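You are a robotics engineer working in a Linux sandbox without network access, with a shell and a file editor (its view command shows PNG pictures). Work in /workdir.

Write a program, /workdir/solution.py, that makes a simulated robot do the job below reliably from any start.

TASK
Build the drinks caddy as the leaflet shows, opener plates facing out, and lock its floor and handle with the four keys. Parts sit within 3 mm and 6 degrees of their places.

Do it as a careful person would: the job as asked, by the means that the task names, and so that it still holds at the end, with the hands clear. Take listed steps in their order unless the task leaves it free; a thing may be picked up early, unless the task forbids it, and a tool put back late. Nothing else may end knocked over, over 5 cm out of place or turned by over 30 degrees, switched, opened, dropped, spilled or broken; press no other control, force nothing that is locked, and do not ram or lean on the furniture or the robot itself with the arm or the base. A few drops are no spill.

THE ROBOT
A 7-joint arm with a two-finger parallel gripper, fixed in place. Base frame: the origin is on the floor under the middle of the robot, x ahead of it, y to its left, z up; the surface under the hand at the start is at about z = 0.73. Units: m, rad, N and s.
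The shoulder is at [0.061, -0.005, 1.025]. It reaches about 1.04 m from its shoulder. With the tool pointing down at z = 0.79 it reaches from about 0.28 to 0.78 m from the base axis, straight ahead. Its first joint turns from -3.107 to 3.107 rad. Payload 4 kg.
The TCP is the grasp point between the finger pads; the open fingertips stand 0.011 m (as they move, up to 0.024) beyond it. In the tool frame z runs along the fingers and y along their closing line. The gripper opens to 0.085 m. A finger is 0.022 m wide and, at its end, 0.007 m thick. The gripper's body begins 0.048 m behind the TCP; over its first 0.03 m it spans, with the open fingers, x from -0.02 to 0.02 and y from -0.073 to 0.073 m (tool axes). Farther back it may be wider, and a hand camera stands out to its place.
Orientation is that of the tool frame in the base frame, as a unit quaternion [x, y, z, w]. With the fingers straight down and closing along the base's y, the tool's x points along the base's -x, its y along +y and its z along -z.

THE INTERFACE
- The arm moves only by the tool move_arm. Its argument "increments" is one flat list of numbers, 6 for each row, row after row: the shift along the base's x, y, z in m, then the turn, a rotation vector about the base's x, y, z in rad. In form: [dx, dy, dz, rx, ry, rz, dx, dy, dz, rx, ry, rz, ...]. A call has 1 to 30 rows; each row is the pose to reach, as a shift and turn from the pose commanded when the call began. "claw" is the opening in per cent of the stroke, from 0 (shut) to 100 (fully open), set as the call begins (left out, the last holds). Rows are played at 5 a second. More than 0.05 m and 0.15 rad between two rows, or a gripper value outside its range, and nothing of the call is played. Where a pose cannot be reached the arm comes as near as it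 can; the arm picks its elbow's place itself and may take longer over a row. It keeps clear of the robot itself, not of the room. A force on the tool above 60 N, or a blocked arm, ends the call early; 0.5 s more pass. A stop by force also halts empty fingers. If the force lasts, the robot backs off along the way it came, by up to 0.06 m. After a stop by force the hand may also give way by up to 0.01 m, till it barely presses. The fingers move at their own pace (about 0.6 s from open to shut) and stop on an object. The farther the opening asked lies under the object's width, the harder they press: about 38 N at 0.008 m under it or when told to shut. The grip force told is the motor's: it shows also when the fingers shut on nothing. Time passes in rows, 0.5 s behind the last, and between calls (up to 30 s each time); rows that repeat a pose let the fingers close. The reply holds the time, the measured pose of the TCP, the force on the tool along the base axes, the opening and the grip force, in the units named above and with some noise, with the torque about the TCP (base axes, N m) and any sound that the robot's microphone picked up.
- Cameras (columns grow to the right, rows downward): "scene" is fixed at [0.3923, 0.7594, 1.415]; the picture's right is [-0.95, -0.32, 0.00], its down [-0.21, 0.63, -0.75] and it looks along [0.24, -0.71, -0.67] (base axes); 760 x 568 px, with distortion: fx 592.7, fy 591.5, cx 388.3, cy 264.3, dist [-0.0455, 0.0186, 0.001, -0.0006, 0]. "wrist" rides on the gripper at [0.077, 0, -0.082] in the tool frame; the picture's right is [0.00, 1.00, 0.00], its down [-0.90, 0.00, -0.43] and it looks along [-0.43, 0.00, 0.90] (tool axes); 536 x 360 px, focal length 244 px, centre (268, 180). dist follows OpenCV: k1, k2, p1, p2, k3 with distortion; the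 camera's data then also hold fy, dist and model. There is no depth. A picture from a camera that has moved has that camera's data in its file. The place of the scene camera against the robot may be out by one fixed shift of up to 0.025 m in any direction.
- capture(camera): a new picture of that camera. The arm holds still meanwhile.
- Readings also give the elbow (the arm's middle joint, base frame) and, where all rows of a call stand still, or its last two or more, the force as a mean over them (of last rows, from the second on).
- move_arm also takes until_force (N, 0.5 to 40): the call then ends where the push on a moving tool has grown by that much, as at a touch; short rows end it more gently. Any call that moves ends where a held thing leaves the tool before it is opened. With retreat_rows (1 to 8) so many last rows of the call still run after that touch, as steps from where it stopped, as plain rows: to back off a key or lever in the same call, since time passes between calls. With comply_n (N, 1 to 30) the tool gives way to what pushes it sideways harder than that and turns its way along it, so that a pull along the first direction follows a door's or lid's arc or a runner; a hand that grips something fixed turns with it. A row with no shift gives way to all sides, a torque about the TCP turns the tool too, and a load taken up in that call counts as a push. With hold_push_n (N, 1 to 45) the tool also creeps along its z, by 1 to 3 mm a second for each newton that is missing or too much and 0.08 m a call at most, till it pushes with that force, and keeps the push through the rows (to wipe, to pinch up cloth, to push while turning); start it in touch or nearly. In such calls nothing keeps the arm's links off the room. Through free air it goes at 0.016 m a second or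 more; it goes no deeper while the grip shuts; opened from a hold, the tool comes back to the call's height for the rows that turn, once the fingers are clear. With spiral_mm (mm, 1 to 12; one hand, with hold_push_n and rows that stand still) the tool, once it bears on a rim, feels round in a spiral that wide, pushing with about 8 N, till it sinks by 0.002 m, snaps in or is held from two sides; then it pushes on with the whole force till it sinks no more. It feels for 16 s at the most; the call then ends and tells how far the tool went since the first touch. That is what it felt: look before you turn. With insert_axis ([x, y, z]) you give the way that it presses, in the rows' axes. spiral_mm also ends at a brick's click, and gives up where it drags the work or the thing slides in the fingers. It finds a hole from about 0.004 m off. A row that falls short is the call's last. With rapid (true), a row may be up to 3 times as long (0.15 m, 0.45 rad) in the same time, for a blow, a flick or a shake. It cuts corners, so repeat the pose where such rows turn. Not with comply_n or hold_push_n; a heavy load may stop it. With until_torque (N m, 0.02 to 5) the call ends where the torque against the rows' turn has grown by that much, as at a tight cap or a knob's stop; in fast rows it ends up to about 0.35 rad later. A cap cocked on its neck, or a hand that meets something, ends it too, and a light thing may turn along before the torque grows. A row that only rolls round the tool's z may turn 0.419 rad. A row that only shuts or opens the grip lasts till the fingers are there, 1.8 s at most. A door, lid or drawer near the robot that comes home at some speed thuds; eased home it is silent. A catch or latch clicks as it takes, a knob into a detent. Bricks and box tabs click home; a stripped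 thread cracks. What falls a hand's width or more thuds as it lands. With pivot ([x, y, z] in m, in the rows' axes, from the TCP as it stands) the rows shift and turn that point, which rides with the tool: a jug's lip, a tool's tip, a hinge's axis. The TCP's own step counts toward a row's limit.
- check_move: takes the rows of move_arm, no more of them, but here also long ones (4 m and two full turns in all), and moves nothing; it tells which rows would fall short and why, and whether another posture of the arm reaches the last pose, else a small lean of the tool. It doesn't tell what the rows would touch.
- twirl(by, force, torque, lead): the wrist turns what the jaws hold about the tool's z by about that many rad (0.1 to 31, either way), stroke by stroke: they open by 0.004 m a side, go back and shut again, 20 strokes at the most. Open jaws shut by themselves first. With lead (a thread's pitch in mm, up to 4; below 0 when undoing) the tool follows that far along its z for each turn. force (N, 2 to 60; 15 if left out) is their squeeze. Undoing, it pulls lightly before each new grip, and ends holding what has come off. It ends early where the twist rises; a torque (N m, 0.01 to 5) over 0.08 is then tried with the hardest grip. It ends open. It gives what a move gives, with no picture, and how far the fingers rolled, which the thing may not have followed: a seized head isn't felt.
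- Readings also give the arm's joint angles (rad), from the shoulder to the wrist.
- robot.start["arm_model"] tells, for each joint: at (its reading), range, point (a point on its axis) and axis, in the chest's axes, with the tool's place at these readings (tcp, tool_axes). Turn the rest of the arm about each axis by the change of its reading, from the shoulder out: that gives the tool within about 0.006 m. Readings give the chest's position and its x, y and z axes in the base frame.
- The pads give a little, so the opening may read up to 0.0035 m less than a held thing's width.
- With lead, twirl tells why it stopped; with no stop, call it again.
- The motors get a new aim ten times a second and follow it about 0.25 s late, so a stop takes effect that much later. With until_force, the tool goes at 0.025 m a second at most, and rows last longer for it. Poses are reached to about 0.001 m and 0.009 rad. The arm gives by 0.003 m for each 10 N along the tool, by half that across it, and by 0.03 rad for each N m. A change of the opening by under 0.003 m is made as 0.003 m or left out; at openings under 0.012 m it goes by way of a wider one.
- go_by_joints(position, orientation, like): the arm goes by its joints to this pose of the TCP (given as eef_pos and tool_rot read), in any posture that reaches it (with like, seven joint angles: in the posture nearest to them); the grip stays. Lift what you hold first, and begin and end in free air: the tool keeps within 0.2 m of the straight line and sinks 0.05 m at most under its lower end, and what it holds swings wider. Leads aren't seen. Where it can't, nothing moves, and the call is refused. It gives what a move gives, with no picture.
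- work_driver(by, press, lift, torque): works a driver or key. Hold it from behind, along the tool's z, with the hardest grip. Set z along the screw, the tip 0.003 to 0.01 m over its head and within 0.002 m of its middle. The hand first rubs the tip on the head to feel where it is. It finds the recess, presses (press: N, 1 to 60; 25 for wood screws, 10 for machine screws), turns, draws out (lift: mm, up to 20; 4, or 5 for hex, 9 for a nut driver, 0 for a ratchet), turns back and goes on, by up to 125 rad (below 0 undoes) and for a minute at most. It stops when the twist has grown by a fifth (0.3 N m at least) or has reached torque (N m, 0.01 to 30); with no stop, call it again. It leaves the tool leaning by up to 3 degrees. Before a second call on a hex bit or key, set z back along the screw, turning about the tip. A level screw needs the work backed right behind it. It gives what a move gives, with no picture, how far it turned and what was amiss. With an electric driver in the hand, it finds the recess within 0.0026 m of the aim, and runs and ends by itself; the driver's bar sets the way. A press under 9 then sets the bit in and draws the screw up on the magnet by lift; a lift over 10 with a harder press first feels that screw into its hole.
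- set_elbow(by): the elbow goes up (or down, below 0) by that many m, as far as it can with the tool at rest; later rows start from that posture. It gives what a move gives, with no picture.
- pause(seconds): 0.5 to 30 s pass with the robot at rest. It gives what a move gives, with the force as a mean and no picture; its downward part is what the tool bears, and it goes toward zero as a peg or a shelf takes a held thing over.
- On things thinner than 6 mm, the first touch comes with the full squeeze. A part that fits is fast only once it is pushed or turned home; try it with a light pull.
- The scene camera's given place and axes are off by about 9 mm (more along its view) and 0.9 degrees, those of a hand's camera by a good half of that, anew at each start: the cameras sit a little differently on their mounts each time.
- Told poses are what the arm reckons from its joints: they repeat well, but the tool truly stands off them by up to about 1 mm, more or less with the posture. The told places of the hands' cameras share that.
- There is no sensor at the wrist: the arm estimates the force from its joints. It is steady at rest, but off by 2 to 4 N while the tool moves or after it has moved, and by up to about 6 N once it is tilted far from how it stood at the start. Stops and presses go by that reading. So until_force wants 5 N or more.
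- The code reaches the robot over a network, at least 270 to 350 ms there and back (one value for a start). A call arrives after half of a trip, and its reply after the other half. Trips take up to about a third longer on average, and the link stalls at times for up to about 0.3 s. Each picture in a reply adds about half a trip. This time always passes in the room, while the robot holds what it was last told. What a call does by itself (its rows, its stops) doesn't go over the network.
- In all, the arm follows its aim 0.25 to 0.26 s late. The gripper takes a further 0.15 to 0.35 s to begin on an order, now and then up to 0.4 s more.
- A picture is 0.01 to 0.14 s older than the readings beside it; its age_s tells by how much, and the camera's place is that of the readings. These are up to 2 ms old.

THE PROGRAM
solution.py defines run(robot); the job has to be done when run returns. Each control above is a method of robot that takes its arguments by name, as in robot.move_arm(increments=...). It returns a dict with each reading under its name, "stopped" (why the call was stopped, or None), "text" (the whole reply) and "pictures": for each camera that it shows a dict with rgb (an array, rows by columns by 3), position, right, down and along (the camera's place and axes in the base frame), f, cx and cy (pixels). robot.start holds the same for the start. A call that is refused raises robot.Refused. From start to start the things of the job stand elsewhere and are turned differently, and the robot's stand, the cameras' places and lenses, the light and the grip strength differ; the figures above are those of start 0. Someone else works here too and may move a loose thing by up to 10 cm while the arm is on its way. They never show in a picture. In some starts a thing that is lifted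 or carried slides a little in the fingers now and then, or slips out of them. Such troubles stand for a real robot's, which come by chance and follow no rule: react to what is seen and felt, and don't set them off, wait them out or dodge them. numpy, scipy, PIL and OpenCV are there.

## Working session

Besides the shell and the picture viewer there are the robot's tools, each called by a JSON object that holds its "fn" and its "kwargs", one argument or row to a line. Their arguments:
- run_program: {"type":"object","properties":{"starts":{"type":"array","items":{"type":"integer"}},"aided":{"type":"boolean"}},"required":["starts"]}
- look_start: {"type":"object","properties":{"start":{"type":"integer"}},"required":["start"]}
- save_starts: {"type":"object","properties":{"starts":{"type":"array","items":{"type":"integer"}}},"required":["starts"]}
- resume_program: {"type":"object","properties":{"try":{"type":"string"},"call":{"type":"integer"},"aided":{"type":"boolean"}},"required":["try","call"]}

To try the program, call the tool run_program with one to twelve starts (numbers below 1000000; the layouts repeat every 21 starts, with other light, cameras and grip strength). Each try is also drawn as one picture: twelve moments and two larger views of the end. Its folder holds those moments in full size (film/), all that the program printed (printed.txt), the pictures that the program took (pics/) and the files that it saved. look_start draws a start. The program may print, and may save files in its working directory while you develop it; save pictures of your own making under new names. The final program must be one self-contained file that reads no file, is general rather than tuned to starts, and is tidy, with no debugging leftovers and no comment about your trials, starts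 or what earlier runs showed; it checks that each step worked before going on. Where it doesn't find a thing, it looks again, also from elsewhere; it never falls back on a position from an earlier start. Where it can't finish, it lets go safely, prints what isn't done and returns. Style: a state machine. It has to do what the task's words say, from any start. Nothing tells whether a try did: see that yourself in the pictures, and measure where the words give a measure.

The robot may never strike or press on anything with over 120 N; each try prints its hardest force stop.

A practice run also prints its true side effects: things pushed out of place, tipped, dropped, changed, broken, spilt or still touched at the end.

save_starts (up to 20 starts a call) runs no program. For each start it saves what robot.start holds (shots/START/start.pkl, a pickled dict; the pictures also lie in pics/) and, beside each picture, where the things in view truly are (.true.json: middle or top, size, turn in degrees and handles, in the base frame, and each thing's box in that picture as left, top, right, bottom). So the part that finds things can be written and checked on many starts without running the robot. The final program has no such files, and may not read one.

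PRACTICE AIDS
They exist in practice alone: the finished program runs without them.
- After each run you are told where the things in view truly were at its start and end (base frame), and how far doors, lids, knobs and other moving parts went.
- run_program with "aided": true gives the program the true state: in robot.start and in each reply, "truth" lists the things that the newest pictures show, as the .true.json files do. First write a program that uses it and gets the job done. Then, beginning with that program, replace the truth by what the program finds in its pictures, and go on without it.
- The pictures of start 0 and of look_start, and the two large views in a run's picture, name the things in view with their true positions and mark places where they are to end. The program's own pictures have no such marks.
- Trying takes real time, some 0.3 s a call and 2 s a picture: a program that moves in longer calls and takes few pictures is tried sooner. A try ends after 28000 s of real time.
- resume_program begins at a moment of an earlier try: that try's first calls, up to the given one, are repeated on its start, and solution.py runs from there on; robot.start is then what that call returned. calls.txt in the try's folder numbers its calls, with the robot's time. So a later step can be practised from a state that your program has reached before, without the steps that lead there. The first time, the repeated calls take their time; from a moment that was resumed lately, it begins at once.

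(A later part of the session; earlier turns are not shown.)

View /workdir/pics/a.png

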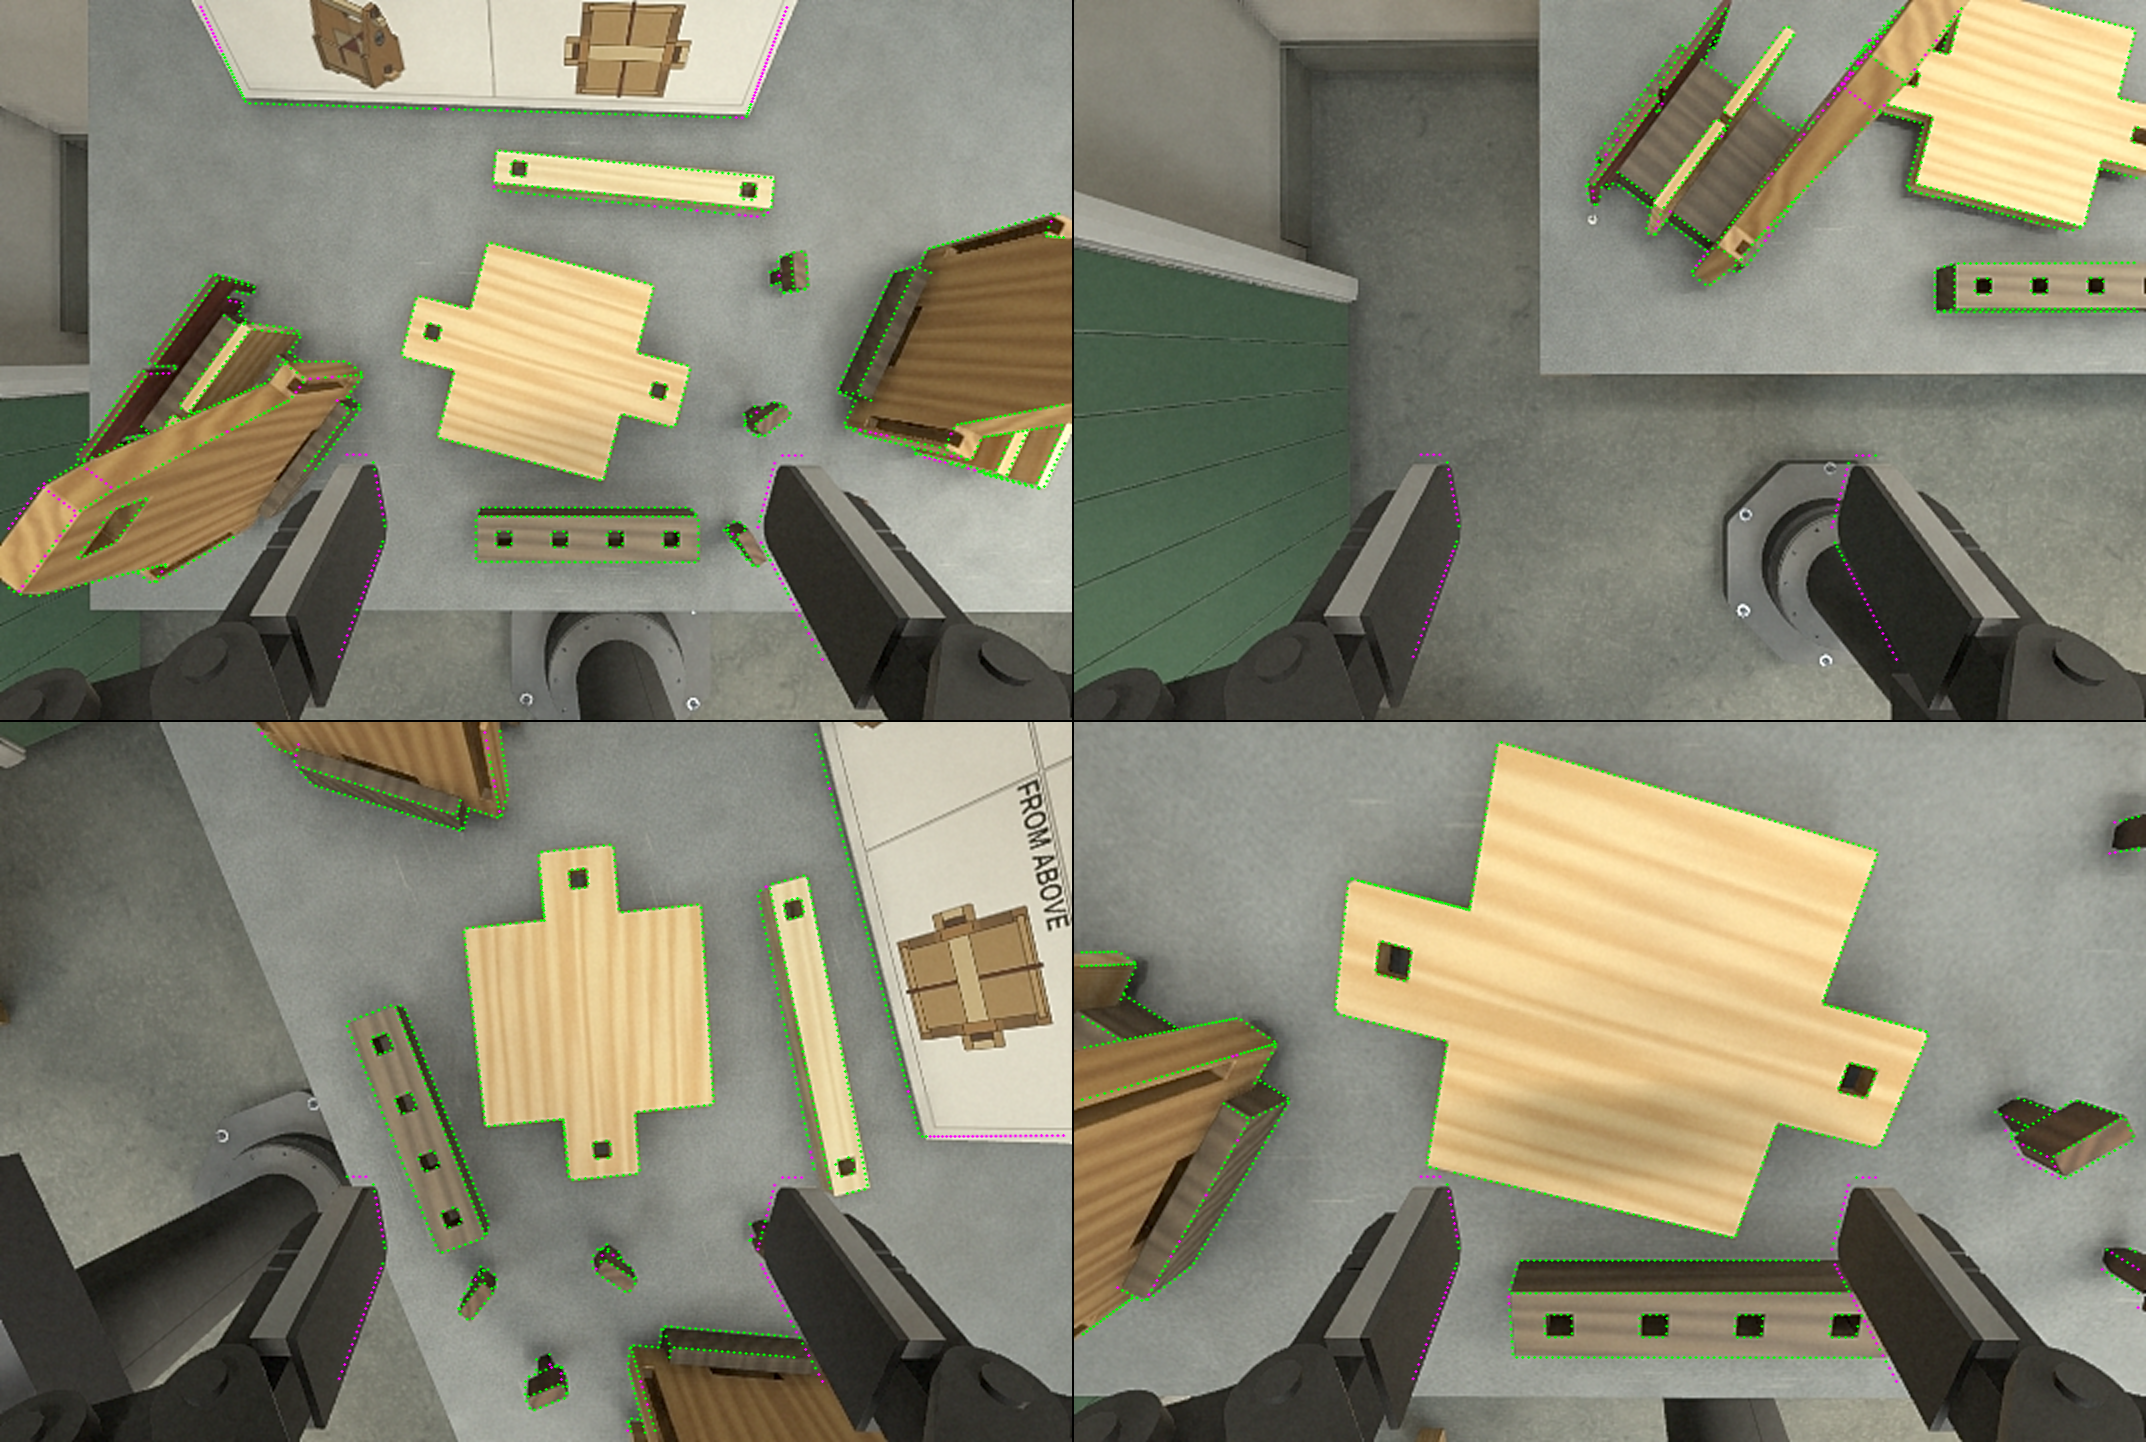

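```bash
cd /workdir; ls; ls src dev runs; cat src/a_geometry.py
```

```text
dev
pics
runs
shots
solution.py
src
start0
tab.py
dev:
cal0.py
he3.npy
lib.py
m1.py
m2.py
mont.py
t_cal.py
v0.py
xbase.py

runs:
002_start1
003_start4
004_start4
005_start3
006_start0
006_start10
006_start12
006_start14
006_start4
006_start5
007_start1
007_start15
007_start18
007_start2
007_start6
007_start7
007_start8
007_start9

src:
a_geometry.py
b_vision.py
import cv2
import numpy as np
from scipy.ndimage import gaussian_filter1d
from scipy.spatial.transform import Rotation

MM = 0.001
DEG = np.pi / 180
TABLE = 0.73


# ---------------------------------------------------------------- poses

def turn(vector):
    return Rotation.from_rotvec(vector).as_matrix()


def pose(position=(0, 0, 0), rotation=None):
    out = np.eye(4)
    out[:3, 3] = position
    if rotation is not None:
        out[:3, :3] = rotation
    return out


def shift(x=0.0, y=0.0, z=0.0):
    """A translation given in millimetres."""
    return pose((x * MM, y * MM, z * MM))


def spin(x=0.0, y=0.0, z=0.0):
    """A rotation vector given in degrees."""
    return pose(rotation=turn(np.array([x, y, z]) * DEG))


def on_table(x, y, yaw):
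    return pose((x, y, TABLE), turn([0, 0, yaw]))


def inv(a):
    return pose(-a[:3, :3].T @ a[:3, 3], a[:3, :3].T)


def apply(a, points):
    return np.asarray(points) @ a[:3, :3].T + a[:3, 3]


def from_step(step):
    return pose(step[:3], turn(step[3:6]))


def to_step(a):
    return np.r_[a[:3, 3], Rotation.from_matrix(a[:3, :3]).as_rotvec()]


def step_between(a, b):
    """Shift and turn, in base axes, that lead from pose a to pose b."""
    return np.r_[b[:3, 3] - a[:3, 3], Rotation.from_matrix(b[:3, :3] @ a[:3, :3].T).as_rotvec()]


def stepped(a, step):
    return pose(a[:3, 3] + step[:3], turn(step[3:]) @ a[:3, :3])


def apart(a, b):
    """Distance in millimetres and angle in degrees between two poses."""
    step = step_between(a, b)
    return np.linalg.norm(step[:3]) / MM, np.linalg.norm(step[3:]) / DEG


def heading(a):
    return np.arctan2(a[1, 0], a[0, 0])


def wrap(angle):
    return (angle + np.pi) % (2 * np.pi) - np.pi


def between(a, b, length, angle):
    """Evenly spaced poses after a, up to and including b."""
    step = step_between(a, b)
    count = int(np.ceil(max(np.linalg.norm(step[:3]) / length, np.linalg.norm(step[3:]) / angle, 1)))
    return [stepped(a, step * (k + 1) / count) for k in range(count)]


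# ---------------------------------------------------------------- shapes

def rectangle(u0, u1, v0, v1):
    return [(u0, v0), (u1, v0), (u1, v1), (u0, v1)]


def mirrored(half):
    """A whole outline from its right half, which is listed from bottom to top."""
    return list(half) + [(-u, v) for u, v in half[::-1]]


class Shape:
    """Convex solids for hiding and collisions, and the edges that a camera can see.

    Outlines are in millimetres, counter-clockwise in the two axes that follow `axis`."""

    def __init__(self):
        self.solids, self.edges = [], []

    @staticmethod
    def _lift(axis, flat, height):
        return np.roll(np.r_[height, flat], axis)

    def solid(self, axis, outline, low, high, spacing=7.0):
        ring = cv2.convexHull(np.array(outline, np.float32))[:, 0].astype(float)
        up = self._lift(axis, (0, 0), 1.0)
        planes, points = [np.r_[up, high * MM], np.r_[-up, -low * MM]], []
        for a, b in zip(ring, np.roll(ring, -1, 0)):
            normal = np.array([b[1] - a[1], a[0] - b[0]]) / np.linalg.norm(b - a)
            planes.append(np.r_[self._lift(axis, normal, 0), normal @ a * MM])
            for p, q in (((a, low), (b, low)), ((a, high), (b, high)), ((a, low), (a, high))):
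                p, q = self._lift(axis, *p), self._lift(axis, *q)
                points.append(np.linspace(p, q, int(np.linalg.norm(q - p) / spacing) + 2) * MM)
        self.solids.append((np.array(planes), np.vstack(points)))
        return self

    def edge(self, a, b, face, other):
        self.edges.append((np.array(a) * MM, np.array(b) * MM, face, other))
        return self

    def rim(self, axis, outline, low, high, faces=(-1, 1), corners=True):
        """The edges of an extruded outline; a clockwise outline is a hole."""
        ring = np.array(outline, float)
        up = self._lift(axis, (0, 0), 1.0)
        runs = np.roll(ring, -1, 0) - ring
        normals = [self._lift(axis, np.array([r[1], -r[0]]) / np.linalg.norm(r), 0) for r in runs]
        for k, a in enumerate(ring):
            for face in faces:
                level = high if face > 0 else low
                self.edge(self._lift(axis, a, level), self._lift(axis, a + runs[k], level), face * up, normals[k])
            bend = np.cross(normals[k - 1], normals[k]) @ up
            if corners and bend > 0.25:
                self.edge(self._lift(axis, a, low), self._lift(axis, a, high), normals[k - 1], normals[k])
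        return self

    def hole(self, axis, outline, low, high):
        return self.rim(axis, outline[::-1], low, high, corners=False)

    def block(self, axis, outline, low, high):
        return self.solid(axis, outline, low, high).rim(axis, outline, low, high)


def floor_shape():
    """Origin on the table under the middle; x runs along the tenons."""
    shape = Shape().solid(2, rectangle(-68, 68, -80, 80), 12, 24).solid(2, rectangle(-112, 112, -25, 25), 12, 24)
    shape.solid(2, rectangle(-62, 62, -76, 76), 0, 12)
    shape.rim(2, mirrored([(68, -80), (68, -25), (112, -25), (112, 25), (68, 25), (68, 80)]), 12, 24)
    for x in (-92.5, 92.5):
        shape.hole(2, rectangle(x - 6.1, x + 6.1, -6.1, 6.1), 12, 24)
    return shape


def end_shape():
    """Origin in the middle of the foot; the opener plate faces +x, the grooves -x."""
    peak = [(64, 100), (28, 201), (20, 212)]
    shape = Shape().solid(0, rectangle(-80, 80, 0, 100), -9, 9).solid(0, mirrored(peak), -9, 9)
    shape.solid(0, rectangle(-17, 17, 116, 150), 9, 11.5)
    shape.rim(0, mirrored([(80, 0), (80, 100)] + peak), -9, 9)
    shape.hole(0, rectangle(-13.7, 13.7, 172.3, 191.7), -9, 9)
    return shape


def board_shape(thickness, half):
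    """A standing board: x across its faces, y along it, origin in the middle of its foot."""
    length, height = np.max(half, 0)
    shape = Shape().solid(0, rectangle(-length, length, 0, height), -thickness / 2, thickness / 2)
    return shape.rim(0, mirrored(half), -thickness / 2, thickness / 2)


def handle_shape():
    shape = Shape().block(2, rectangle(-112, 112, -13, 13), 0, 18)
    for x in (-92.5, 92.5):
        shape.hole(2, rectangle(x - 6.1, x + 6.1, -6.1, 6.1), 0, 18)
    return shape


def key_shape():
    """Origin at the tip of the shank; the head is long in y."""
    shape = Shape().solid(0, rectangle(-14, 14, 22, 42), -5.5, 5.5, 4).solid(0, rectangle(-5.5, 5.5, 0, 22), -5.5, 5.5, 4)
    shape.rim(0, rectangle(-14, 14, 22, 42), -5.5, 5.5)
    for x in (-1, 1):
        for y in (-1, 1):
            shape.edge((5.5 * x, 5.5 * y, 2), (5.5 * x, 5.5 * y, 22), np.array([x, 0, 0]), np.array([0, y, 0]))
    return shape


def key_block_shape():
    shape = Shape().block(2, rectangle(-88, 88, -18, 18), 0, 24)
    for x in (-66, -22, 22, 66):
        shape.hole(2, rectangle(x - 6.3, x + 6.3, -6.3, 6.3), 0, 24)
    return shape


def leaflet_shape():
    """Origin in the middle of the lower edge; the sheet leans back toward +x."""
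    shape = Shape().solid(1, [(0, 0), (265, 186), (0, 193)], -210, 210, 12)
    face, back = np.array([-0.819, 0, 0.574]), np.array([0.819, 0, -0.574])
    corners = [(0, -210, 0), (0, 210, 0), (186, 210, 265), (186, -210, 265)]
    for a, b in zip(corners, corners[1:] + corners[:1]):
        shape.edge(a, b, face, back)
    return shape


SHAPES = {
    "floor": floor_shape(),
    "end": end_shape(),
    "side": board_shape(8, [(75, 0), (75, 72), (3.5, 72), (3.5, 48)]),
    "cross divider": board_shape(6, [(67.5, 0), (67.5, 24), (76.5, 24), (76.5, 0), (84, 0), (84, 48), (3.5, 48), (3.5, 24)]),
    "short divider": board_shape(6, [(3.5, 24), (3.5, 0), (67, 0), (67, 48)]),
    "handle": handle_shape(),
    "key": key_shape(),
    "rack": Shape().block(2, rectangle(-73.5, 73.5, -55, 55), 0, 26),
    "key block": key_block_shape(),
    "leaflet": leaflet_shape(),
}
RACK_SLOTS = {"end": shift(-52, 0, 8), "side": shift(4, 0, 8), "divider": shift(56, 0, 8)}


class Thing:
    def __init__(self, kind, place, shape=None):
        self.kind, self.place, self.shape = kind, place, shape or SHAPES[kind]


class Solids:
    """The convex solids of several things, gathered in one frame."""

    def __init__(self, things):
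        self.planes, self.points = [], []
        for thing in things:
            for planes, points in thing.shape.solids:
                normals = planes[:, :3] @ thing.place[:3, :3].T
                self.planes.append(np.c_[normals, planes[:, 3] + normals @ thing.place[:3, 3]])
                self.points.append(apply(thing.place, points))
        self.low = np.array([p.min(0) for p in self.points]).reshape(-1, 3)
        self.high = np.array([p.max(0) for p in self.points]).reshape(-1, 3)

    def hide(self, points, eye, grow):
        """Which points lie behind a solid, seen from the eye."""
        if not self.planes or not len(points):
            return np.zeros(len(points), bool)
        planes = np.vstack(self.planes)
        first = np.cumsum([0] + [len(p) for p in self.planes[:-1]])
        height = points @ planes[:, :3].T - planes[:, 3] - grow
        slope = (eye - points) @ planes[:, :3].T
        slope[np.abs(slope) < 1e-9] = 1e-9
        cross = -height / slope
        enter = np.maximum.reduceat(np.where(slope < 0, cross, 0), first, 1)
        leave = np.minimum.reduceat(np.where(slope > 0, cross, 1), first, 1)
        return (np.maximum(enter, 0) < np.minimum(leave, 1)).any(1)

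    def gap(self, other, place, reach=0.02):
        """The least distance, up to `reach`, to another set of solids that stands at `place`."""
        best = reach
        if not self.planes:
            return best
        middle = apply(place, (other.low + other.high) / 2)
        half = (other.high - other.low) / 2 @ np.abs(place[:3, :3]).T
        spread = np.maximum(self.low[:, None] - (middle + half), (middle - half) - self.high[:, None]).max(2)
        back = inv(place)
        for i, k in zip(*np.nonzero(spread < reach)):
            if spread[i, k] < best:
                for planes, points in ((self.planes[i], apply(place, other.points[k])),
                                       (other.planes[k], apply(back, self.points[i]))):
                    best = min(best, (points @ planes[:, :3].T - planes[:, 3]).max(1).min())
        return best


# ---------------------------------------------------------------- the hand

FULL_OPENING = 85.2
CAMERA_MOUNT = pose((0.0769, 0, -0.0803), turn([0, -25.5 * DEG, 0]) @ turn([0, 0, np.pi / 2]))


def finger_swing(opening):
    """How far the finger links are swung in, and how far the tips stand beyond the TCP (mm)."""
    out = 37 - (FULL_OPENING - opening) / 2
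    return np.arcsin(37 / 57.5) - np.arcsin(out / 57.5), np.sqrt(57.5 ** 2 - out ** 2) - 33


def hand_shape(opening):
    swing, tip = finger_swing(opening)
    half = opening / 2
    knuckle = (30.6 + 31.5 * np.cos(swing) + 4.1 * np.sin(swing), -83.5 + 31.5 * np.sin(swing) - 4.1 * np.cos(swing))
    octagon = np.array([(np.cos(a), np.sin(a)) for a in (np.arange(8) + 0.5) * np.pi / 4]) * 1.08
    shape = Shape()
    for side in (-1, 1):
        def sided(outline):
            return np.array(outline) * (side, 1)

        def links(pivots):
            return sided(np.vstack([np.array(p) + 6.3 * octagon for p in pivots]))

        shape.solid(0, sided(rectangle(half, half + 7, tip - 38, tip)), -11, 11, 4)
        shape.solid(0, sided(rectangle(half + 6, half + 14, tip - 38, tip - 8)), -11, 11, 5)
        shape.solid(0, links([(half + 7.5, tip - 42), (half + 25.5, tip - 46), knuckle, (30.6, -83.5)]), -14, 14)
        shape.solid(0, links([(half + 7.5, tip - 44.5), (13.2, -77.5)]), -19.5, 19.5)
    shape.solid(0, [(-22, -63), (22, -63), (40, -82), (40, -100), (-40, -100), (-40, -82)], -20, 20)
    shape.solid(2, 39 * octagon, -190, -96, 10).solid(2, 48 * octagon, -350, -190, 20)
    shape.solid(2, rectangle(-55, -33, -18, 18), -124, -83)
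    shape.solid(1, [(-90, 63), (-80, 90), (-108, 102), (-135, 40), (-124, 38)], -16, 16)
    shape.solid(2, rectangle(35, 80, -49, 49), -168, -135, 10)
    for side in (-1, 1):
        inner, ahead, back = np.array([0, -side, 0]), np.array([0, 0, 1]), np.array([-1, 0, 0])
        shape.edge((-10, side * half, tip), (10, side * half, tip), inner, ahead)
        shape.edge((-11, side * half, tip - 2), (-11, side * half, tip - 30), inner, back)
        shape.edge((11, side * (half + 0.5), tip), (11, side * (half + 6), tip), -back, ahead)
    return shape


def grasp(point, toward, tilt, roll=0.0, opening=28.0):
    """The tool's pose over an upright part, with the middle of the fingertips at `point` (mm).

    The camera stands toward the bearing `toward`; `tilt` swings the fingertips to the camera's
    side and `roll` swings them along the closing line (all in degrees)."""
    return (shift(*point) @ spin(z=toward) @ spin(y=-tilt) @ spin(x=180 + roll)
            @ shift(z=-finger_swing(opening)[1]))
```

```bash
cd /workdir; cat src/b_vision.py; cat dev/lib.py; cat dev/xbase.py; cat dev/t_cal.py; cat solution.py | tail -40
```

```text
# ---------------------------------------------------------------- pictures and edge fitting

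class View:
    """One picture of the hand camera. `mount` corrects the camera's told pose."""

    def __init__(self, picture, opening, mount):
        self.rgb = picture["rgb"].astype(np.float32)
        axes = np.c_[picture["right"], picture["down"], picture["along"]]
        self.told = pose(picture["position"], Rotation.from_matrix(axes).as_matrix())
        self.tool = self.told @ inv(CAMERA_MOUNT)
        self.focal, self.centre = picture["f"], np.array([picture["cx"], picture["cy"]])
        self.hand = Thing("hand", self.tool, hand_shape(opening))
        self.hand_solids = Solids([self.hand])
        self.hand_solids.planes = self.hand_solids.planes[:9]
        self.mount = mount

    @property
    def camera(self):
        return self.told @ self.mount

    def project(self, points):
        local = apply(inv(self.camera), points)
        return local[:, :2] / np.maximum(local[:, 2:], 1e-3) * self.focal + self.centre

    def inside(self, pixels, border=3):
        size = np.array(self.rgb.shape[1::-1])
        return ((pixels > border) & (pixels < size - 1 - border)).all(1)

    def sees(self, points, others=None):
        eye = self.camera[:3, 3]
        seen = self.inside(self.project(points))
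        seen[seen] = ~self.hand_solids.hide(points[seen], eye, 1.2 * MM)
        if others is not None:
            seen[seen] = ~others.hide(points[seen], eye, -0.4 * MM)
        return seen

    def read(self, pixels, image=None):
        """The picture's values at a two-dimensional array of pixel positions."""
        pixels = pixels.astype(np.float32)
        return cv2.remap(self.rgb if image is None else image, pixels[..., 0], pixels[..., 1],
                         cv2.INTER_LINEAR, borderMode=cv2.BORDER_REPLICATE)


class Samples:
    """Points on the visible edges of some things, with the picture's contrast across each."""

    STEP = 0.5

    def __init__(self, view, things, others, reach, spacing=3.0):
        self.view, self.reach = view, reach
        eye = view.camera[:3, 3]
        points, runs, labels = [np.zeros((0, 3))], [np.zeros((0, 3))], [np.zeros(0, int)]
        for thing in things:
            local_eye = apply(inv(thing.place), eye)
            for a, b, face, other in thing.shape.edges:
                if max(face @ (local_eye - a), other @ (local_eye - a)) <= 0:
                    continue
                ends = apply(thing.place, [a, b])
                length = min(np.linalg.norm(np.subtract(*view.project(ends))), 400)
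                if length > 4:
                    along = np.linspace(1.8 / length, 1 - 1.8 / length, max(int(length / spacing), 1))
                    points.append(ends[0] + along[:, None] * (ends[1] - ends[0]))
                    runs.append(np.tile((b - a) @ thing.place[:3, :3].T / np.linalg.norm(b - a), (len(along), 1)))
                    labels.append(np.full(len(along), len(labels)))
        points, runs, labels = np.vstack(points), np.vstack(runs), np.concatenate(labels)
        if things[0].kind == "hand":
            seen = view.inside(view.project(points))
        else:
            seen = view.sees(points, Solids(things))
            seen[seen] = ~others.hide(points[seen], eye, 0.2 * MM)
        self.points, labels = points[seen], labels[seen]
        self.count = len(self.points)
        if not self.count:
            return
        self.pixels = view.project(self.points)
        tangent = view.project(self.points + runs[seen] * MM) - self.pixels
        tangent /= np.linalg.norm(tangent, axis=1, keepdims=True)
        self.normal = tangent[:, ::-1] * (1, -1)
        self.weight = 1 / np.maximum(np.bincount(labels)[labels] / 6, 1) / self._crowding(tangent, labels)
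        self._scan(tangent)

    def _crowding(self, tangent, labels):
        """Parallel edges that lie close together in the picture disturb each other."""
        offset = self.pixels[None] - self.pixels[:, None]
        across = np.abs((offset * self.normal[:, None]).sum(2))
        along = np.abs((offset * tangent[:, None]).sum(2))
        near = (across < 2.8) & (along < 3) & (labels[None] != labels[:, None]) & (np.abs(tangent @ tangent.T) > 0.9)
        return np.where(near.any(1), 6.0, 1.0)

    def _scan(self, tangent):
        self.offsets = np.arange(-self.reach - 3, self.reach + 3.01, self.STEP)
        line = self.pixels[:, None] + self.offsets[None, :, None] * self.normal[:, None]
        colour = sum(self.view.read(line + k * tangent[:, None]) for k in (-1.2, 0, 1.2)) / 3
        slope = gaussian_filter1d(colour, 0.7 / self.STEP, axis=1, order=1, mode="nearest") / self.STEP
        slope += 1.0 * (slope - slope.mean(2, keepdims=True))
        sharp = np.linalg.norm(slope, axis=2) / np.sqrt(3)
        level = gaussian_filter1d(colour.mean(2), 2 / self.STEP, axis=1, mode="nearest")
        self.contrast = sharp / (level + 40)
        left, middle, right = sharp[:, :-2], sharp[:, 1:-1], sharp[:, 2:]
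        peak = (middle > left) & (middle >= right) & (self.contrast[:, 1:-1] > 0.022)
        self.peak_at = self.offsets[1:-1] + self.STEP * 0.5 * (left - right) / np.minimum(left - 2 * middle + right, -1e-6)
        self.peak_size = np.where(peak, np.minimum(self.contrast[:, 1:-1] / 0.09, 1.0), 0)

    def camera_motion(self):
        """Pixels of movement across the edges for a movement of the points in the camera's frame."""
        local = apply(inv(self.view.camera), self.points)
        scale = self.view.focal / local[:, 2:]
        return local, np.c_[self.normal, -(self.normal * local[:, :2]).sum(1) / local[:, 2]] * scale

    def motion(self, frame):
        """The same for a step (shift and turn) of the things in the axes of `frame`."""
        gradient = self.camera_motion()[1] @ self.view.camera[:3, :3].T @ frame[:3, :3]
        return np.c_[gradient, np.cross(apply(inv(frame), self.points), gradient)]

    def mount_motion(self):
        local, gradient = self.camera_motion()
        return -np.c_[gradient, np.cross(local, gradient)]

    def match(self, predicted, width):
        """For each sample the edge nearest to its predicted offset, and the trust in it."""
        trust = self.peak_size * np.exp(-0.5 * ((self.peak_at - predicted[:, None]) / width) ** 2)
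        best = trust.argmax(1)
        rows = np.arange(self.count)
        return self.peak_at[rows, best], trust[rows, best]

    def votes(self, motion, steps):
        """How well each of many steps lays the samples on edges."""
        support = np.minimum(self.contrast / 0.09, 1.0) * self.peak_size.max(1, keepdims=True) ** 0
        support = support - 0.5 * gaussian_filter1d(support, 2.5 / self.STEP, axis=1, mode="nearest")
        index = np.rint((motion @ steps.T - self.offsets[0]) / self.STEP).astype(int)
        index = np.clip(index, 0, len(self.offsets) - 1)
        return np.sqrt(self.weight) @ np.take_along_axis(support, index, 1)


def solve(groups, motions, prior, start, widths):
    """Robust least squares for a step that lays the samples on the picture's edges.

    `prior` holds the step's standard deviations, `start` the part of it already taken."""
    step = np.zeros(len(prior))
    for width in widths:
        normal = np.diag(1 / prior ** 2)
        right = -start / prior ** 2
        for group, motion in zip(groups, motions):
            found, trust = group.match(motion @ step, width)
            weighted = motion.T * (trust * group.weight / 0.25 ** 2)
            normal = normal + weighted @ motion
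            right = right + weighted @ found
        step = np.linalg.solve(normal, right)
    return step, normal


class Fit:
    """Lays a rigid group of things on the edges in some pictures.

    `prior` gives how far the group may be off, in the axes of `frame` (mm and degrees);
    `search` maps up to three of these six freedoms to a range that is tried throughout."""

    UNIT = np.array([MM] * 3 + [DEG] * 3)

    def __init__(self, views, things, others, frame, prior, search=None):
        self.things, self.frame = things, frame
        self.score, self.count, self.spread = 0.0, 0, np.array(prior, float)
        self.step = np.zeros(6)
        others = Solids(others)
        prior = np.array(prior) * self.UNIT
        if search:
            self._search(views, others, search)
        for widths in ((1.5, 1.2, 1.0), (0.9, 0.7, 0.6, 0.6)):
            groups = self._sample(views, others, 3)
            if not groups:
                return
            motions = [g.motion(frame) for g in groups]
            step, normal = solve(groups, motions, prior, self.step, widths)
            self.step = self.step + step
        hits = [g.match(m @ step, 0.8)[1] > 0.2 for g, m in zip(groups, motions)]
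        weights = np.sqrt(np.concatenate([g.weight for g in groups]))
        self.count = len(weights)
        self.score = weights @ np.concatenate(hits) / weights.sum()
        self.spread = np.sqrt(np.diag(np.linalg.inv(normal))) / self.UNIT

    @property
    def move(self):
        return self.frame @ from_step(self.step) @ inv(self.frame)

    @property
    def offset(self):
        """The step in millimetres and degrees."""
        return self.step / self.UNIT

    def moved(self):
        move = self.move
        return [Thing(t.kind, move @ t.place, t.shape) for t in self.things]

    def adopt(self):
        for thing, moved in zip(self.things, self.moved()):
            thing.place = moved.place

    def _sample(self, views, others, reach, spacing=3.0):
        groups = [Samples(view, self.moved(), others, reach, spacing) for view in views]
        return [g for g in groups if g.count]

    def _search(self, views, others, search):
        groups = self._sample(views, others, 1, 5.0)
        if not groups:
            return
        speed = np.percentile(np.abs(np.vstack([g.motion(self.frame) for g in groups])), 90, axis=0) * self.UNIT
        spans = {axis: span * speed[axis] for axis, span in search.items()}
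        lines = [np.linspace(-span, span, 2 * int(np.clip(np.ceil(spans[axis]), 1, 12)) + 1) * self.UNIT[axis]
                 for axis, span in search.items()]
        steps = np.zeros((np.prod([len(line) for line in lines]), 6))
        steps[:, list(search)] = np.stack(np.meshgrid(*lines), -1).reshape(-1, len(lines))
        groups = self._sample(views, others, int(min(sum(spans.values()), 45)) + 1, 5.0)
        votes = sum(g.votes(g.motion(self.frame), steps) for g in groups)
        self.step = steps[votes.argmax()]


def calibrate(views, floor, others):
    """Finds the camera's true mount from views of the floor board; returns the share of edges met."""
    prior = np.array([5, 5, 5, 1, 1, 1, 30, 30, 0.7, 0.1, 0.1, 10]) * np.tile(Fit.UNIT, 2)
    others = Solids(others)
    total = np.zeros(12)
    for reach, widths in ((12, (6, 5, 4, 3)), (6, (3, 2, 1.5)), (3, (1.2, 0.8)), (3, (0.7, 0.6, 0.6))):
        groups = [g for g in (Samples(view, [floor], others, reach) for view in views) if g.count]
        motions = [np.c_[g.mount_motion(), g.motion(floor.place)] for g in groups]
        step, _ = solve(groups, motions, prior, total, widths)
        total += step
        floor.place = floor.place @ from_step(step[6:])
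        for view in views:
            view.mount = from_step(total[:6])
    return np.mean(np.concatenate([g.match(m @ step, 0.8)[1] > 0.2 for g, m in zip(groups, motions)]))
import glob,pickle,time,sys
for f in sorted(glob.glob('/workdir/src/*.py')): exec(compile(open(f).read(),f,'exec'))
np.set_printoptions(precision=2,suppress=True,linewidth=200)
def survey_logs():
    out={}
    for d in glob.glob('/workdir/runs/00[67]_start*')+glob.glob('/workdir/runs/*_svy*'):
        out[int(d.split('start')[1])]=d
    return dict(sorted(out.items()))
def load(d):
    L=pickle.load(open(d+'/log.pkl','rb'))
    T={}
    for x in L:
        for t in x.get('truth') or []:
            if 'yaw' in t and 'size' in t: T[(t['name'],tuple(t['centre']))]=t
    things=[]
    for t in T.values():
        k=t['name'].replace('caddy ','').replace('tusk ','').replace('end rack','rack').replace('board rack','rack')
        if k not in SHAPES: continue
        p=on_table(*t['centre'][:2],t['yaw']*DEG); p[2,3]=t['foot_top_z'][0]
        if t['name']=='end rack': p=p@spin(z=180)
        if k=='leaflet': p=p@spin(z=90)@shift(-96.5)
        things.append(Thing(k,p))
    V=[View(x['pictures']['wrist'],x['gripper_width']*1000,np.eye(4)) for x in L[1:] if 'wrist' in x['pictures']]
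    return V,things
def draw(view,things,others=(),sc=2,box=None):
    im=cv2.resize(view.rgb,None,fx=sc,fy=sc,interpolation=cv2.INTER_CUBIC).clip(0,255); im=((im/255)**0.8*255).astype(np.uint8)
    for t in things:
        g=Samples(view,[t],Solids([o for o in list(things)+list(others) if o is not t and o.kind!='hand']),3)
        if not g.count: continue
        ok=g.match(np.zeros(g.count),0.8)[1]>0.2
        for u,o in zip(g.pixels,ok): cv2.circle(im,tuple(np.rint(((u+0.5)*sc-0.5)*16).astype(int).tolist()),14,(0,255,0) if o else (255,0,255),-1,cv2.LINE_AA,4)
    if box: im=im[box[1]*sc:box[3]*sc,box[0]*sc:box[2]*sc]
    return im
def sheet(ims,W=2150,name='/workdir/pics/a.png'):
    x=y=h=0; pl=[]
    for im in ims:
        if x+im.shape[1]>W: x=0;y+=h+2;h=0
        pl.append((x,y)); x+=im.shape[1]+2; h=max(h,im.shape[0])
    M=np.zeros((y+h,max(a+im.shape[1] for (a,b),im in zip(pl,ims)),3),np.uint8)
    for (a,b),im in zip(pl,ims): M[b:b+im.shape[0],a:a+im.shape[1]]=im
    cv2.imwrite(name,M[...,::-1])
import numpy as np, pickle
from scipy.spatial.transform import Rotation as Rot
CAMP=np.array([0.077,0,-0.082])
CAMR=np.array([[0,1,0],[-0.9026,0,-0.4305],[-0.4305,0,0.9026]]).T
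def unit(v): v=np.array(v,float); return v/np.linalg.norm(v)
def rv(v): return Rot.from_rotvec(v).as_matrix()
def tool(az,tilt=0):
    """camera at azimuth az (deg); tilt>0 swings the fingertips toward the camera side"""
    return rv([0,0,np.radians(az)])@rv([0,-np.radians(tilt),0])@np.diag([1.,-1,-1])
class A:
    def __init__(s,robot):
        s.r=robot; s.last=robot.start; s.log=[]; s.truth=robot.start.get('truth'); s.sync()
    def sync(s):
        s.p=np.array(s.last['eef_pos']); s.R=Rot.from_quat(s.last['tool_rot']).as_matrix()
    def rows(s,poses,**kw):
        for k in range(0,len(poses),30):
            part=poses[k:k+30]
            rows=[np.r_[p-s.p,Rot.from_matrix(R@s.R.T).as_rotvec()] for p,R in part]
            s.last=s.r.move_arm(increments=[float(x) for x in np.ravel(rows)],**kw)
            s.p,s.R=part[-1]
            if s.last['stopped'] or np.linalg.norm(s.p-s.last['eef_pos'])>0.004:
                print('STOP',s.p,s.last['text']); s.sync(); break
        return s.last
    def go(s,p,R=None,step=0.045,rs=0.14,hold=0,**kw):
        p=np.array(p,float); R=s.R if R is None else R
        d=p-s.p; w=Rot.from_matrix(R@s.R.T).as_rotvec()
        n=max(1,int(np.ceil(max(np.linalg.norm(d)/step,np.linalg.norm(w)/rs))))
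        return s.rows([(s.p+d*(i+1)/n,rv(w*(i+1)/n)@s.R) for i in range(n)]+[(p,R)]*hold,**kw)
    def joints(s,p,R):
        q1=np.arctan2(p[1],p[0]-0.06); az=np.arctan2(R[1,0],R[0,0])
        like=[q1,0.6,0,1.3,0,1.1,(az-q1+np.pi)%(2*np.pi)-np.pi]
        s.last=s.r.go_by_joints(position=[float(x) for x in p],orientation=[float(x) for x in Rot.from_matrix(R).as_quat()],like=[float(x) for x in like])
        print('joints',s.last['text']); s.sync()
    def cap(s,cam='wrist'):
        r=s.r.capture(camera=cam); d=dict(s.last); d.update(r); s.log.append(d); s.truth=r.get('truth'); return r
    def save(s):
        pickle.dump(s.log,open('log.pkl','wb'))
    def view(s,target,az,tilt,dist,safe=1.0):
        R=tool(az,tilt); al=R@CAMR[:,2]
        p=np.array(target)-al*dist-R@CAMP
        if safe and (p[2]<safe or s.p[2]<safe):
            s.go([s.p[0],s.p[1],max(s.p[2],safe)]); s.go([p[0],p[1],max(p[2],safe)],R)
        r=s.go(p,R,hold=1); print(len(s.log),r['time_s'],np.round(p,4),r['eef_pos'],r['elbow'],r['joint angles']); s.cap()
from lib import *
for s,d in survey_logs().items():
    V,T=load(d); V=V[:9]; fl=[t for t in T if t.kind=='floor'][0]; p0=fl.place.copy(); oth=[t for t in T if t is not fl]
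    t0=time.time(); q=calibrate(V,fl,oth); t1=time.time()-t0
    m=to_step(V[0].mount)/Fit.UNIT
    f=Fit(V[:1]+V[3:4]+V[6:],[V[0].hand],[],V[0].tool,[3,3,3,.01,.01,.01]) if 0 else None
    hs=[Fit([v],[v.hand],[],v.tool,[3,3,3,.01,.01,.01],{0:3,1:2,2:3}) for v in (V[0],V[3],V[6],V[7])]
    per=np.array([Fit([v],[fl],oth,fl.place,[3,3,3,.01,.01,1]).offset for v in V[6:]])
    print(s,round(q,2),m,'floor',(to_step(inv(p0)@fl.place)/Fit.UNIT)[[0,1,2,5]],'hand',np.median([h.offset[:3] for h in hs],0),np.std([h.offset[:3] for h in hs],0),round(hs[0].score,2),'z',per[:,2],round(t1,1))
    if s==0: sheet([draw(V[k],T+[V[k].hand]) for k in (3,5,6,8)])
    def joints(s,p,R):
        q1=np.arctan2(p[1],p[0]-0.06); az=np.arctan2(R[1,0],R[0,0])
        like=[q1,0.6,0,1.3,0,1.1,(az-q1+np.pi)%(2*np.pi)-np.pi]
        s.last=s.r.go_by_joints(position=[float(x) for x in p],orientation=[float(x) for x in Rot.from_matrix(R).as_quat()],like=[float(x) for x in like])
        s.sync()
    def cap(s,cam='wrist'):
        r=s.r.capture(camera=cam); d=dict(s.last); d.update(r); s.log.append(d); s.truth=r.get('truth'); return r
    def save(s):
        pickle.dump(s.log,open('log.pkl','wb'))
    def view(s,target,az,tilt,dist,safe=1.0):
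        R=tool(az,tilt); al=R@CAMR[:,2]
        p=np.array(target)-al*dist-R@CAMP
        if safe and (p[2]<safe or s.p[2]<safe):
            s.go([s.p[0],s.p[1],max(s.p[2],safe)]); s.go([p[0],p[1],max(p[2],safe)],R)
        r=s.go(p,R,hold=1); print(len(s.log),r['time_s'],np.round(p,4),r['eef_pos'],r['elbow'],r['joint angles']); s.cap()
import time
def run(robot):
    a=A(robot); t0=time.time()
    F=np.array([t for t in robot.start['truth'] if t['name']=='caddy floor'][0]['centre'])
    a.go([a.p[0],a.p[1],max(a.p[2],1.04)])
    def cv(c,az=0,tilt=25.5):
        R=tool(az,tilt); return np.array(c)-R@CAMP,R
    a.joints(*cv([0.48,0.15,1.16]))
    a.cap()
    for c in [(0.48,-0.17),(0.66,-0.17),(0.66,0.15),(0.62,0.45),(0.46,0.47)]:
        r=a.go(*cv([*c,1.15]),hold=1); a.cap()
    for az,tilt,h in [(70,20,1.1),(-70,10,1.1)]:
        r=a.go(*cv([F[0]-0.03,F[1],h],az,tilt),hold=1); a.cap()
    a.go(*cv([F[0],F[1],1.1],0,10))
    r=a.go(*cv([F[0]+0.03,F[1],0.95],0,10),hold=1); a.cap()
    a.go(*cv([F[0],F[1],1.12],0,10))
    sc=robot.start['pictures']['scene']
    if sc['position'][2]<1.36:
        p=np.array([0.33,0.42,1.0]); d=p-sc['position']; az=np.degrees(np.arctan2(d[1],d[0]))
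        a.go(p,tool(0,0),claw=8)
        for k in (0,90,180,270):
            z=(az+k+180)%360-180
            if -100<z<130:
                a.go(p,tool(z,0),hold=1); a.cap('scene'); a.cap()
    a.log.insert(0,robot.start); a.save()
```

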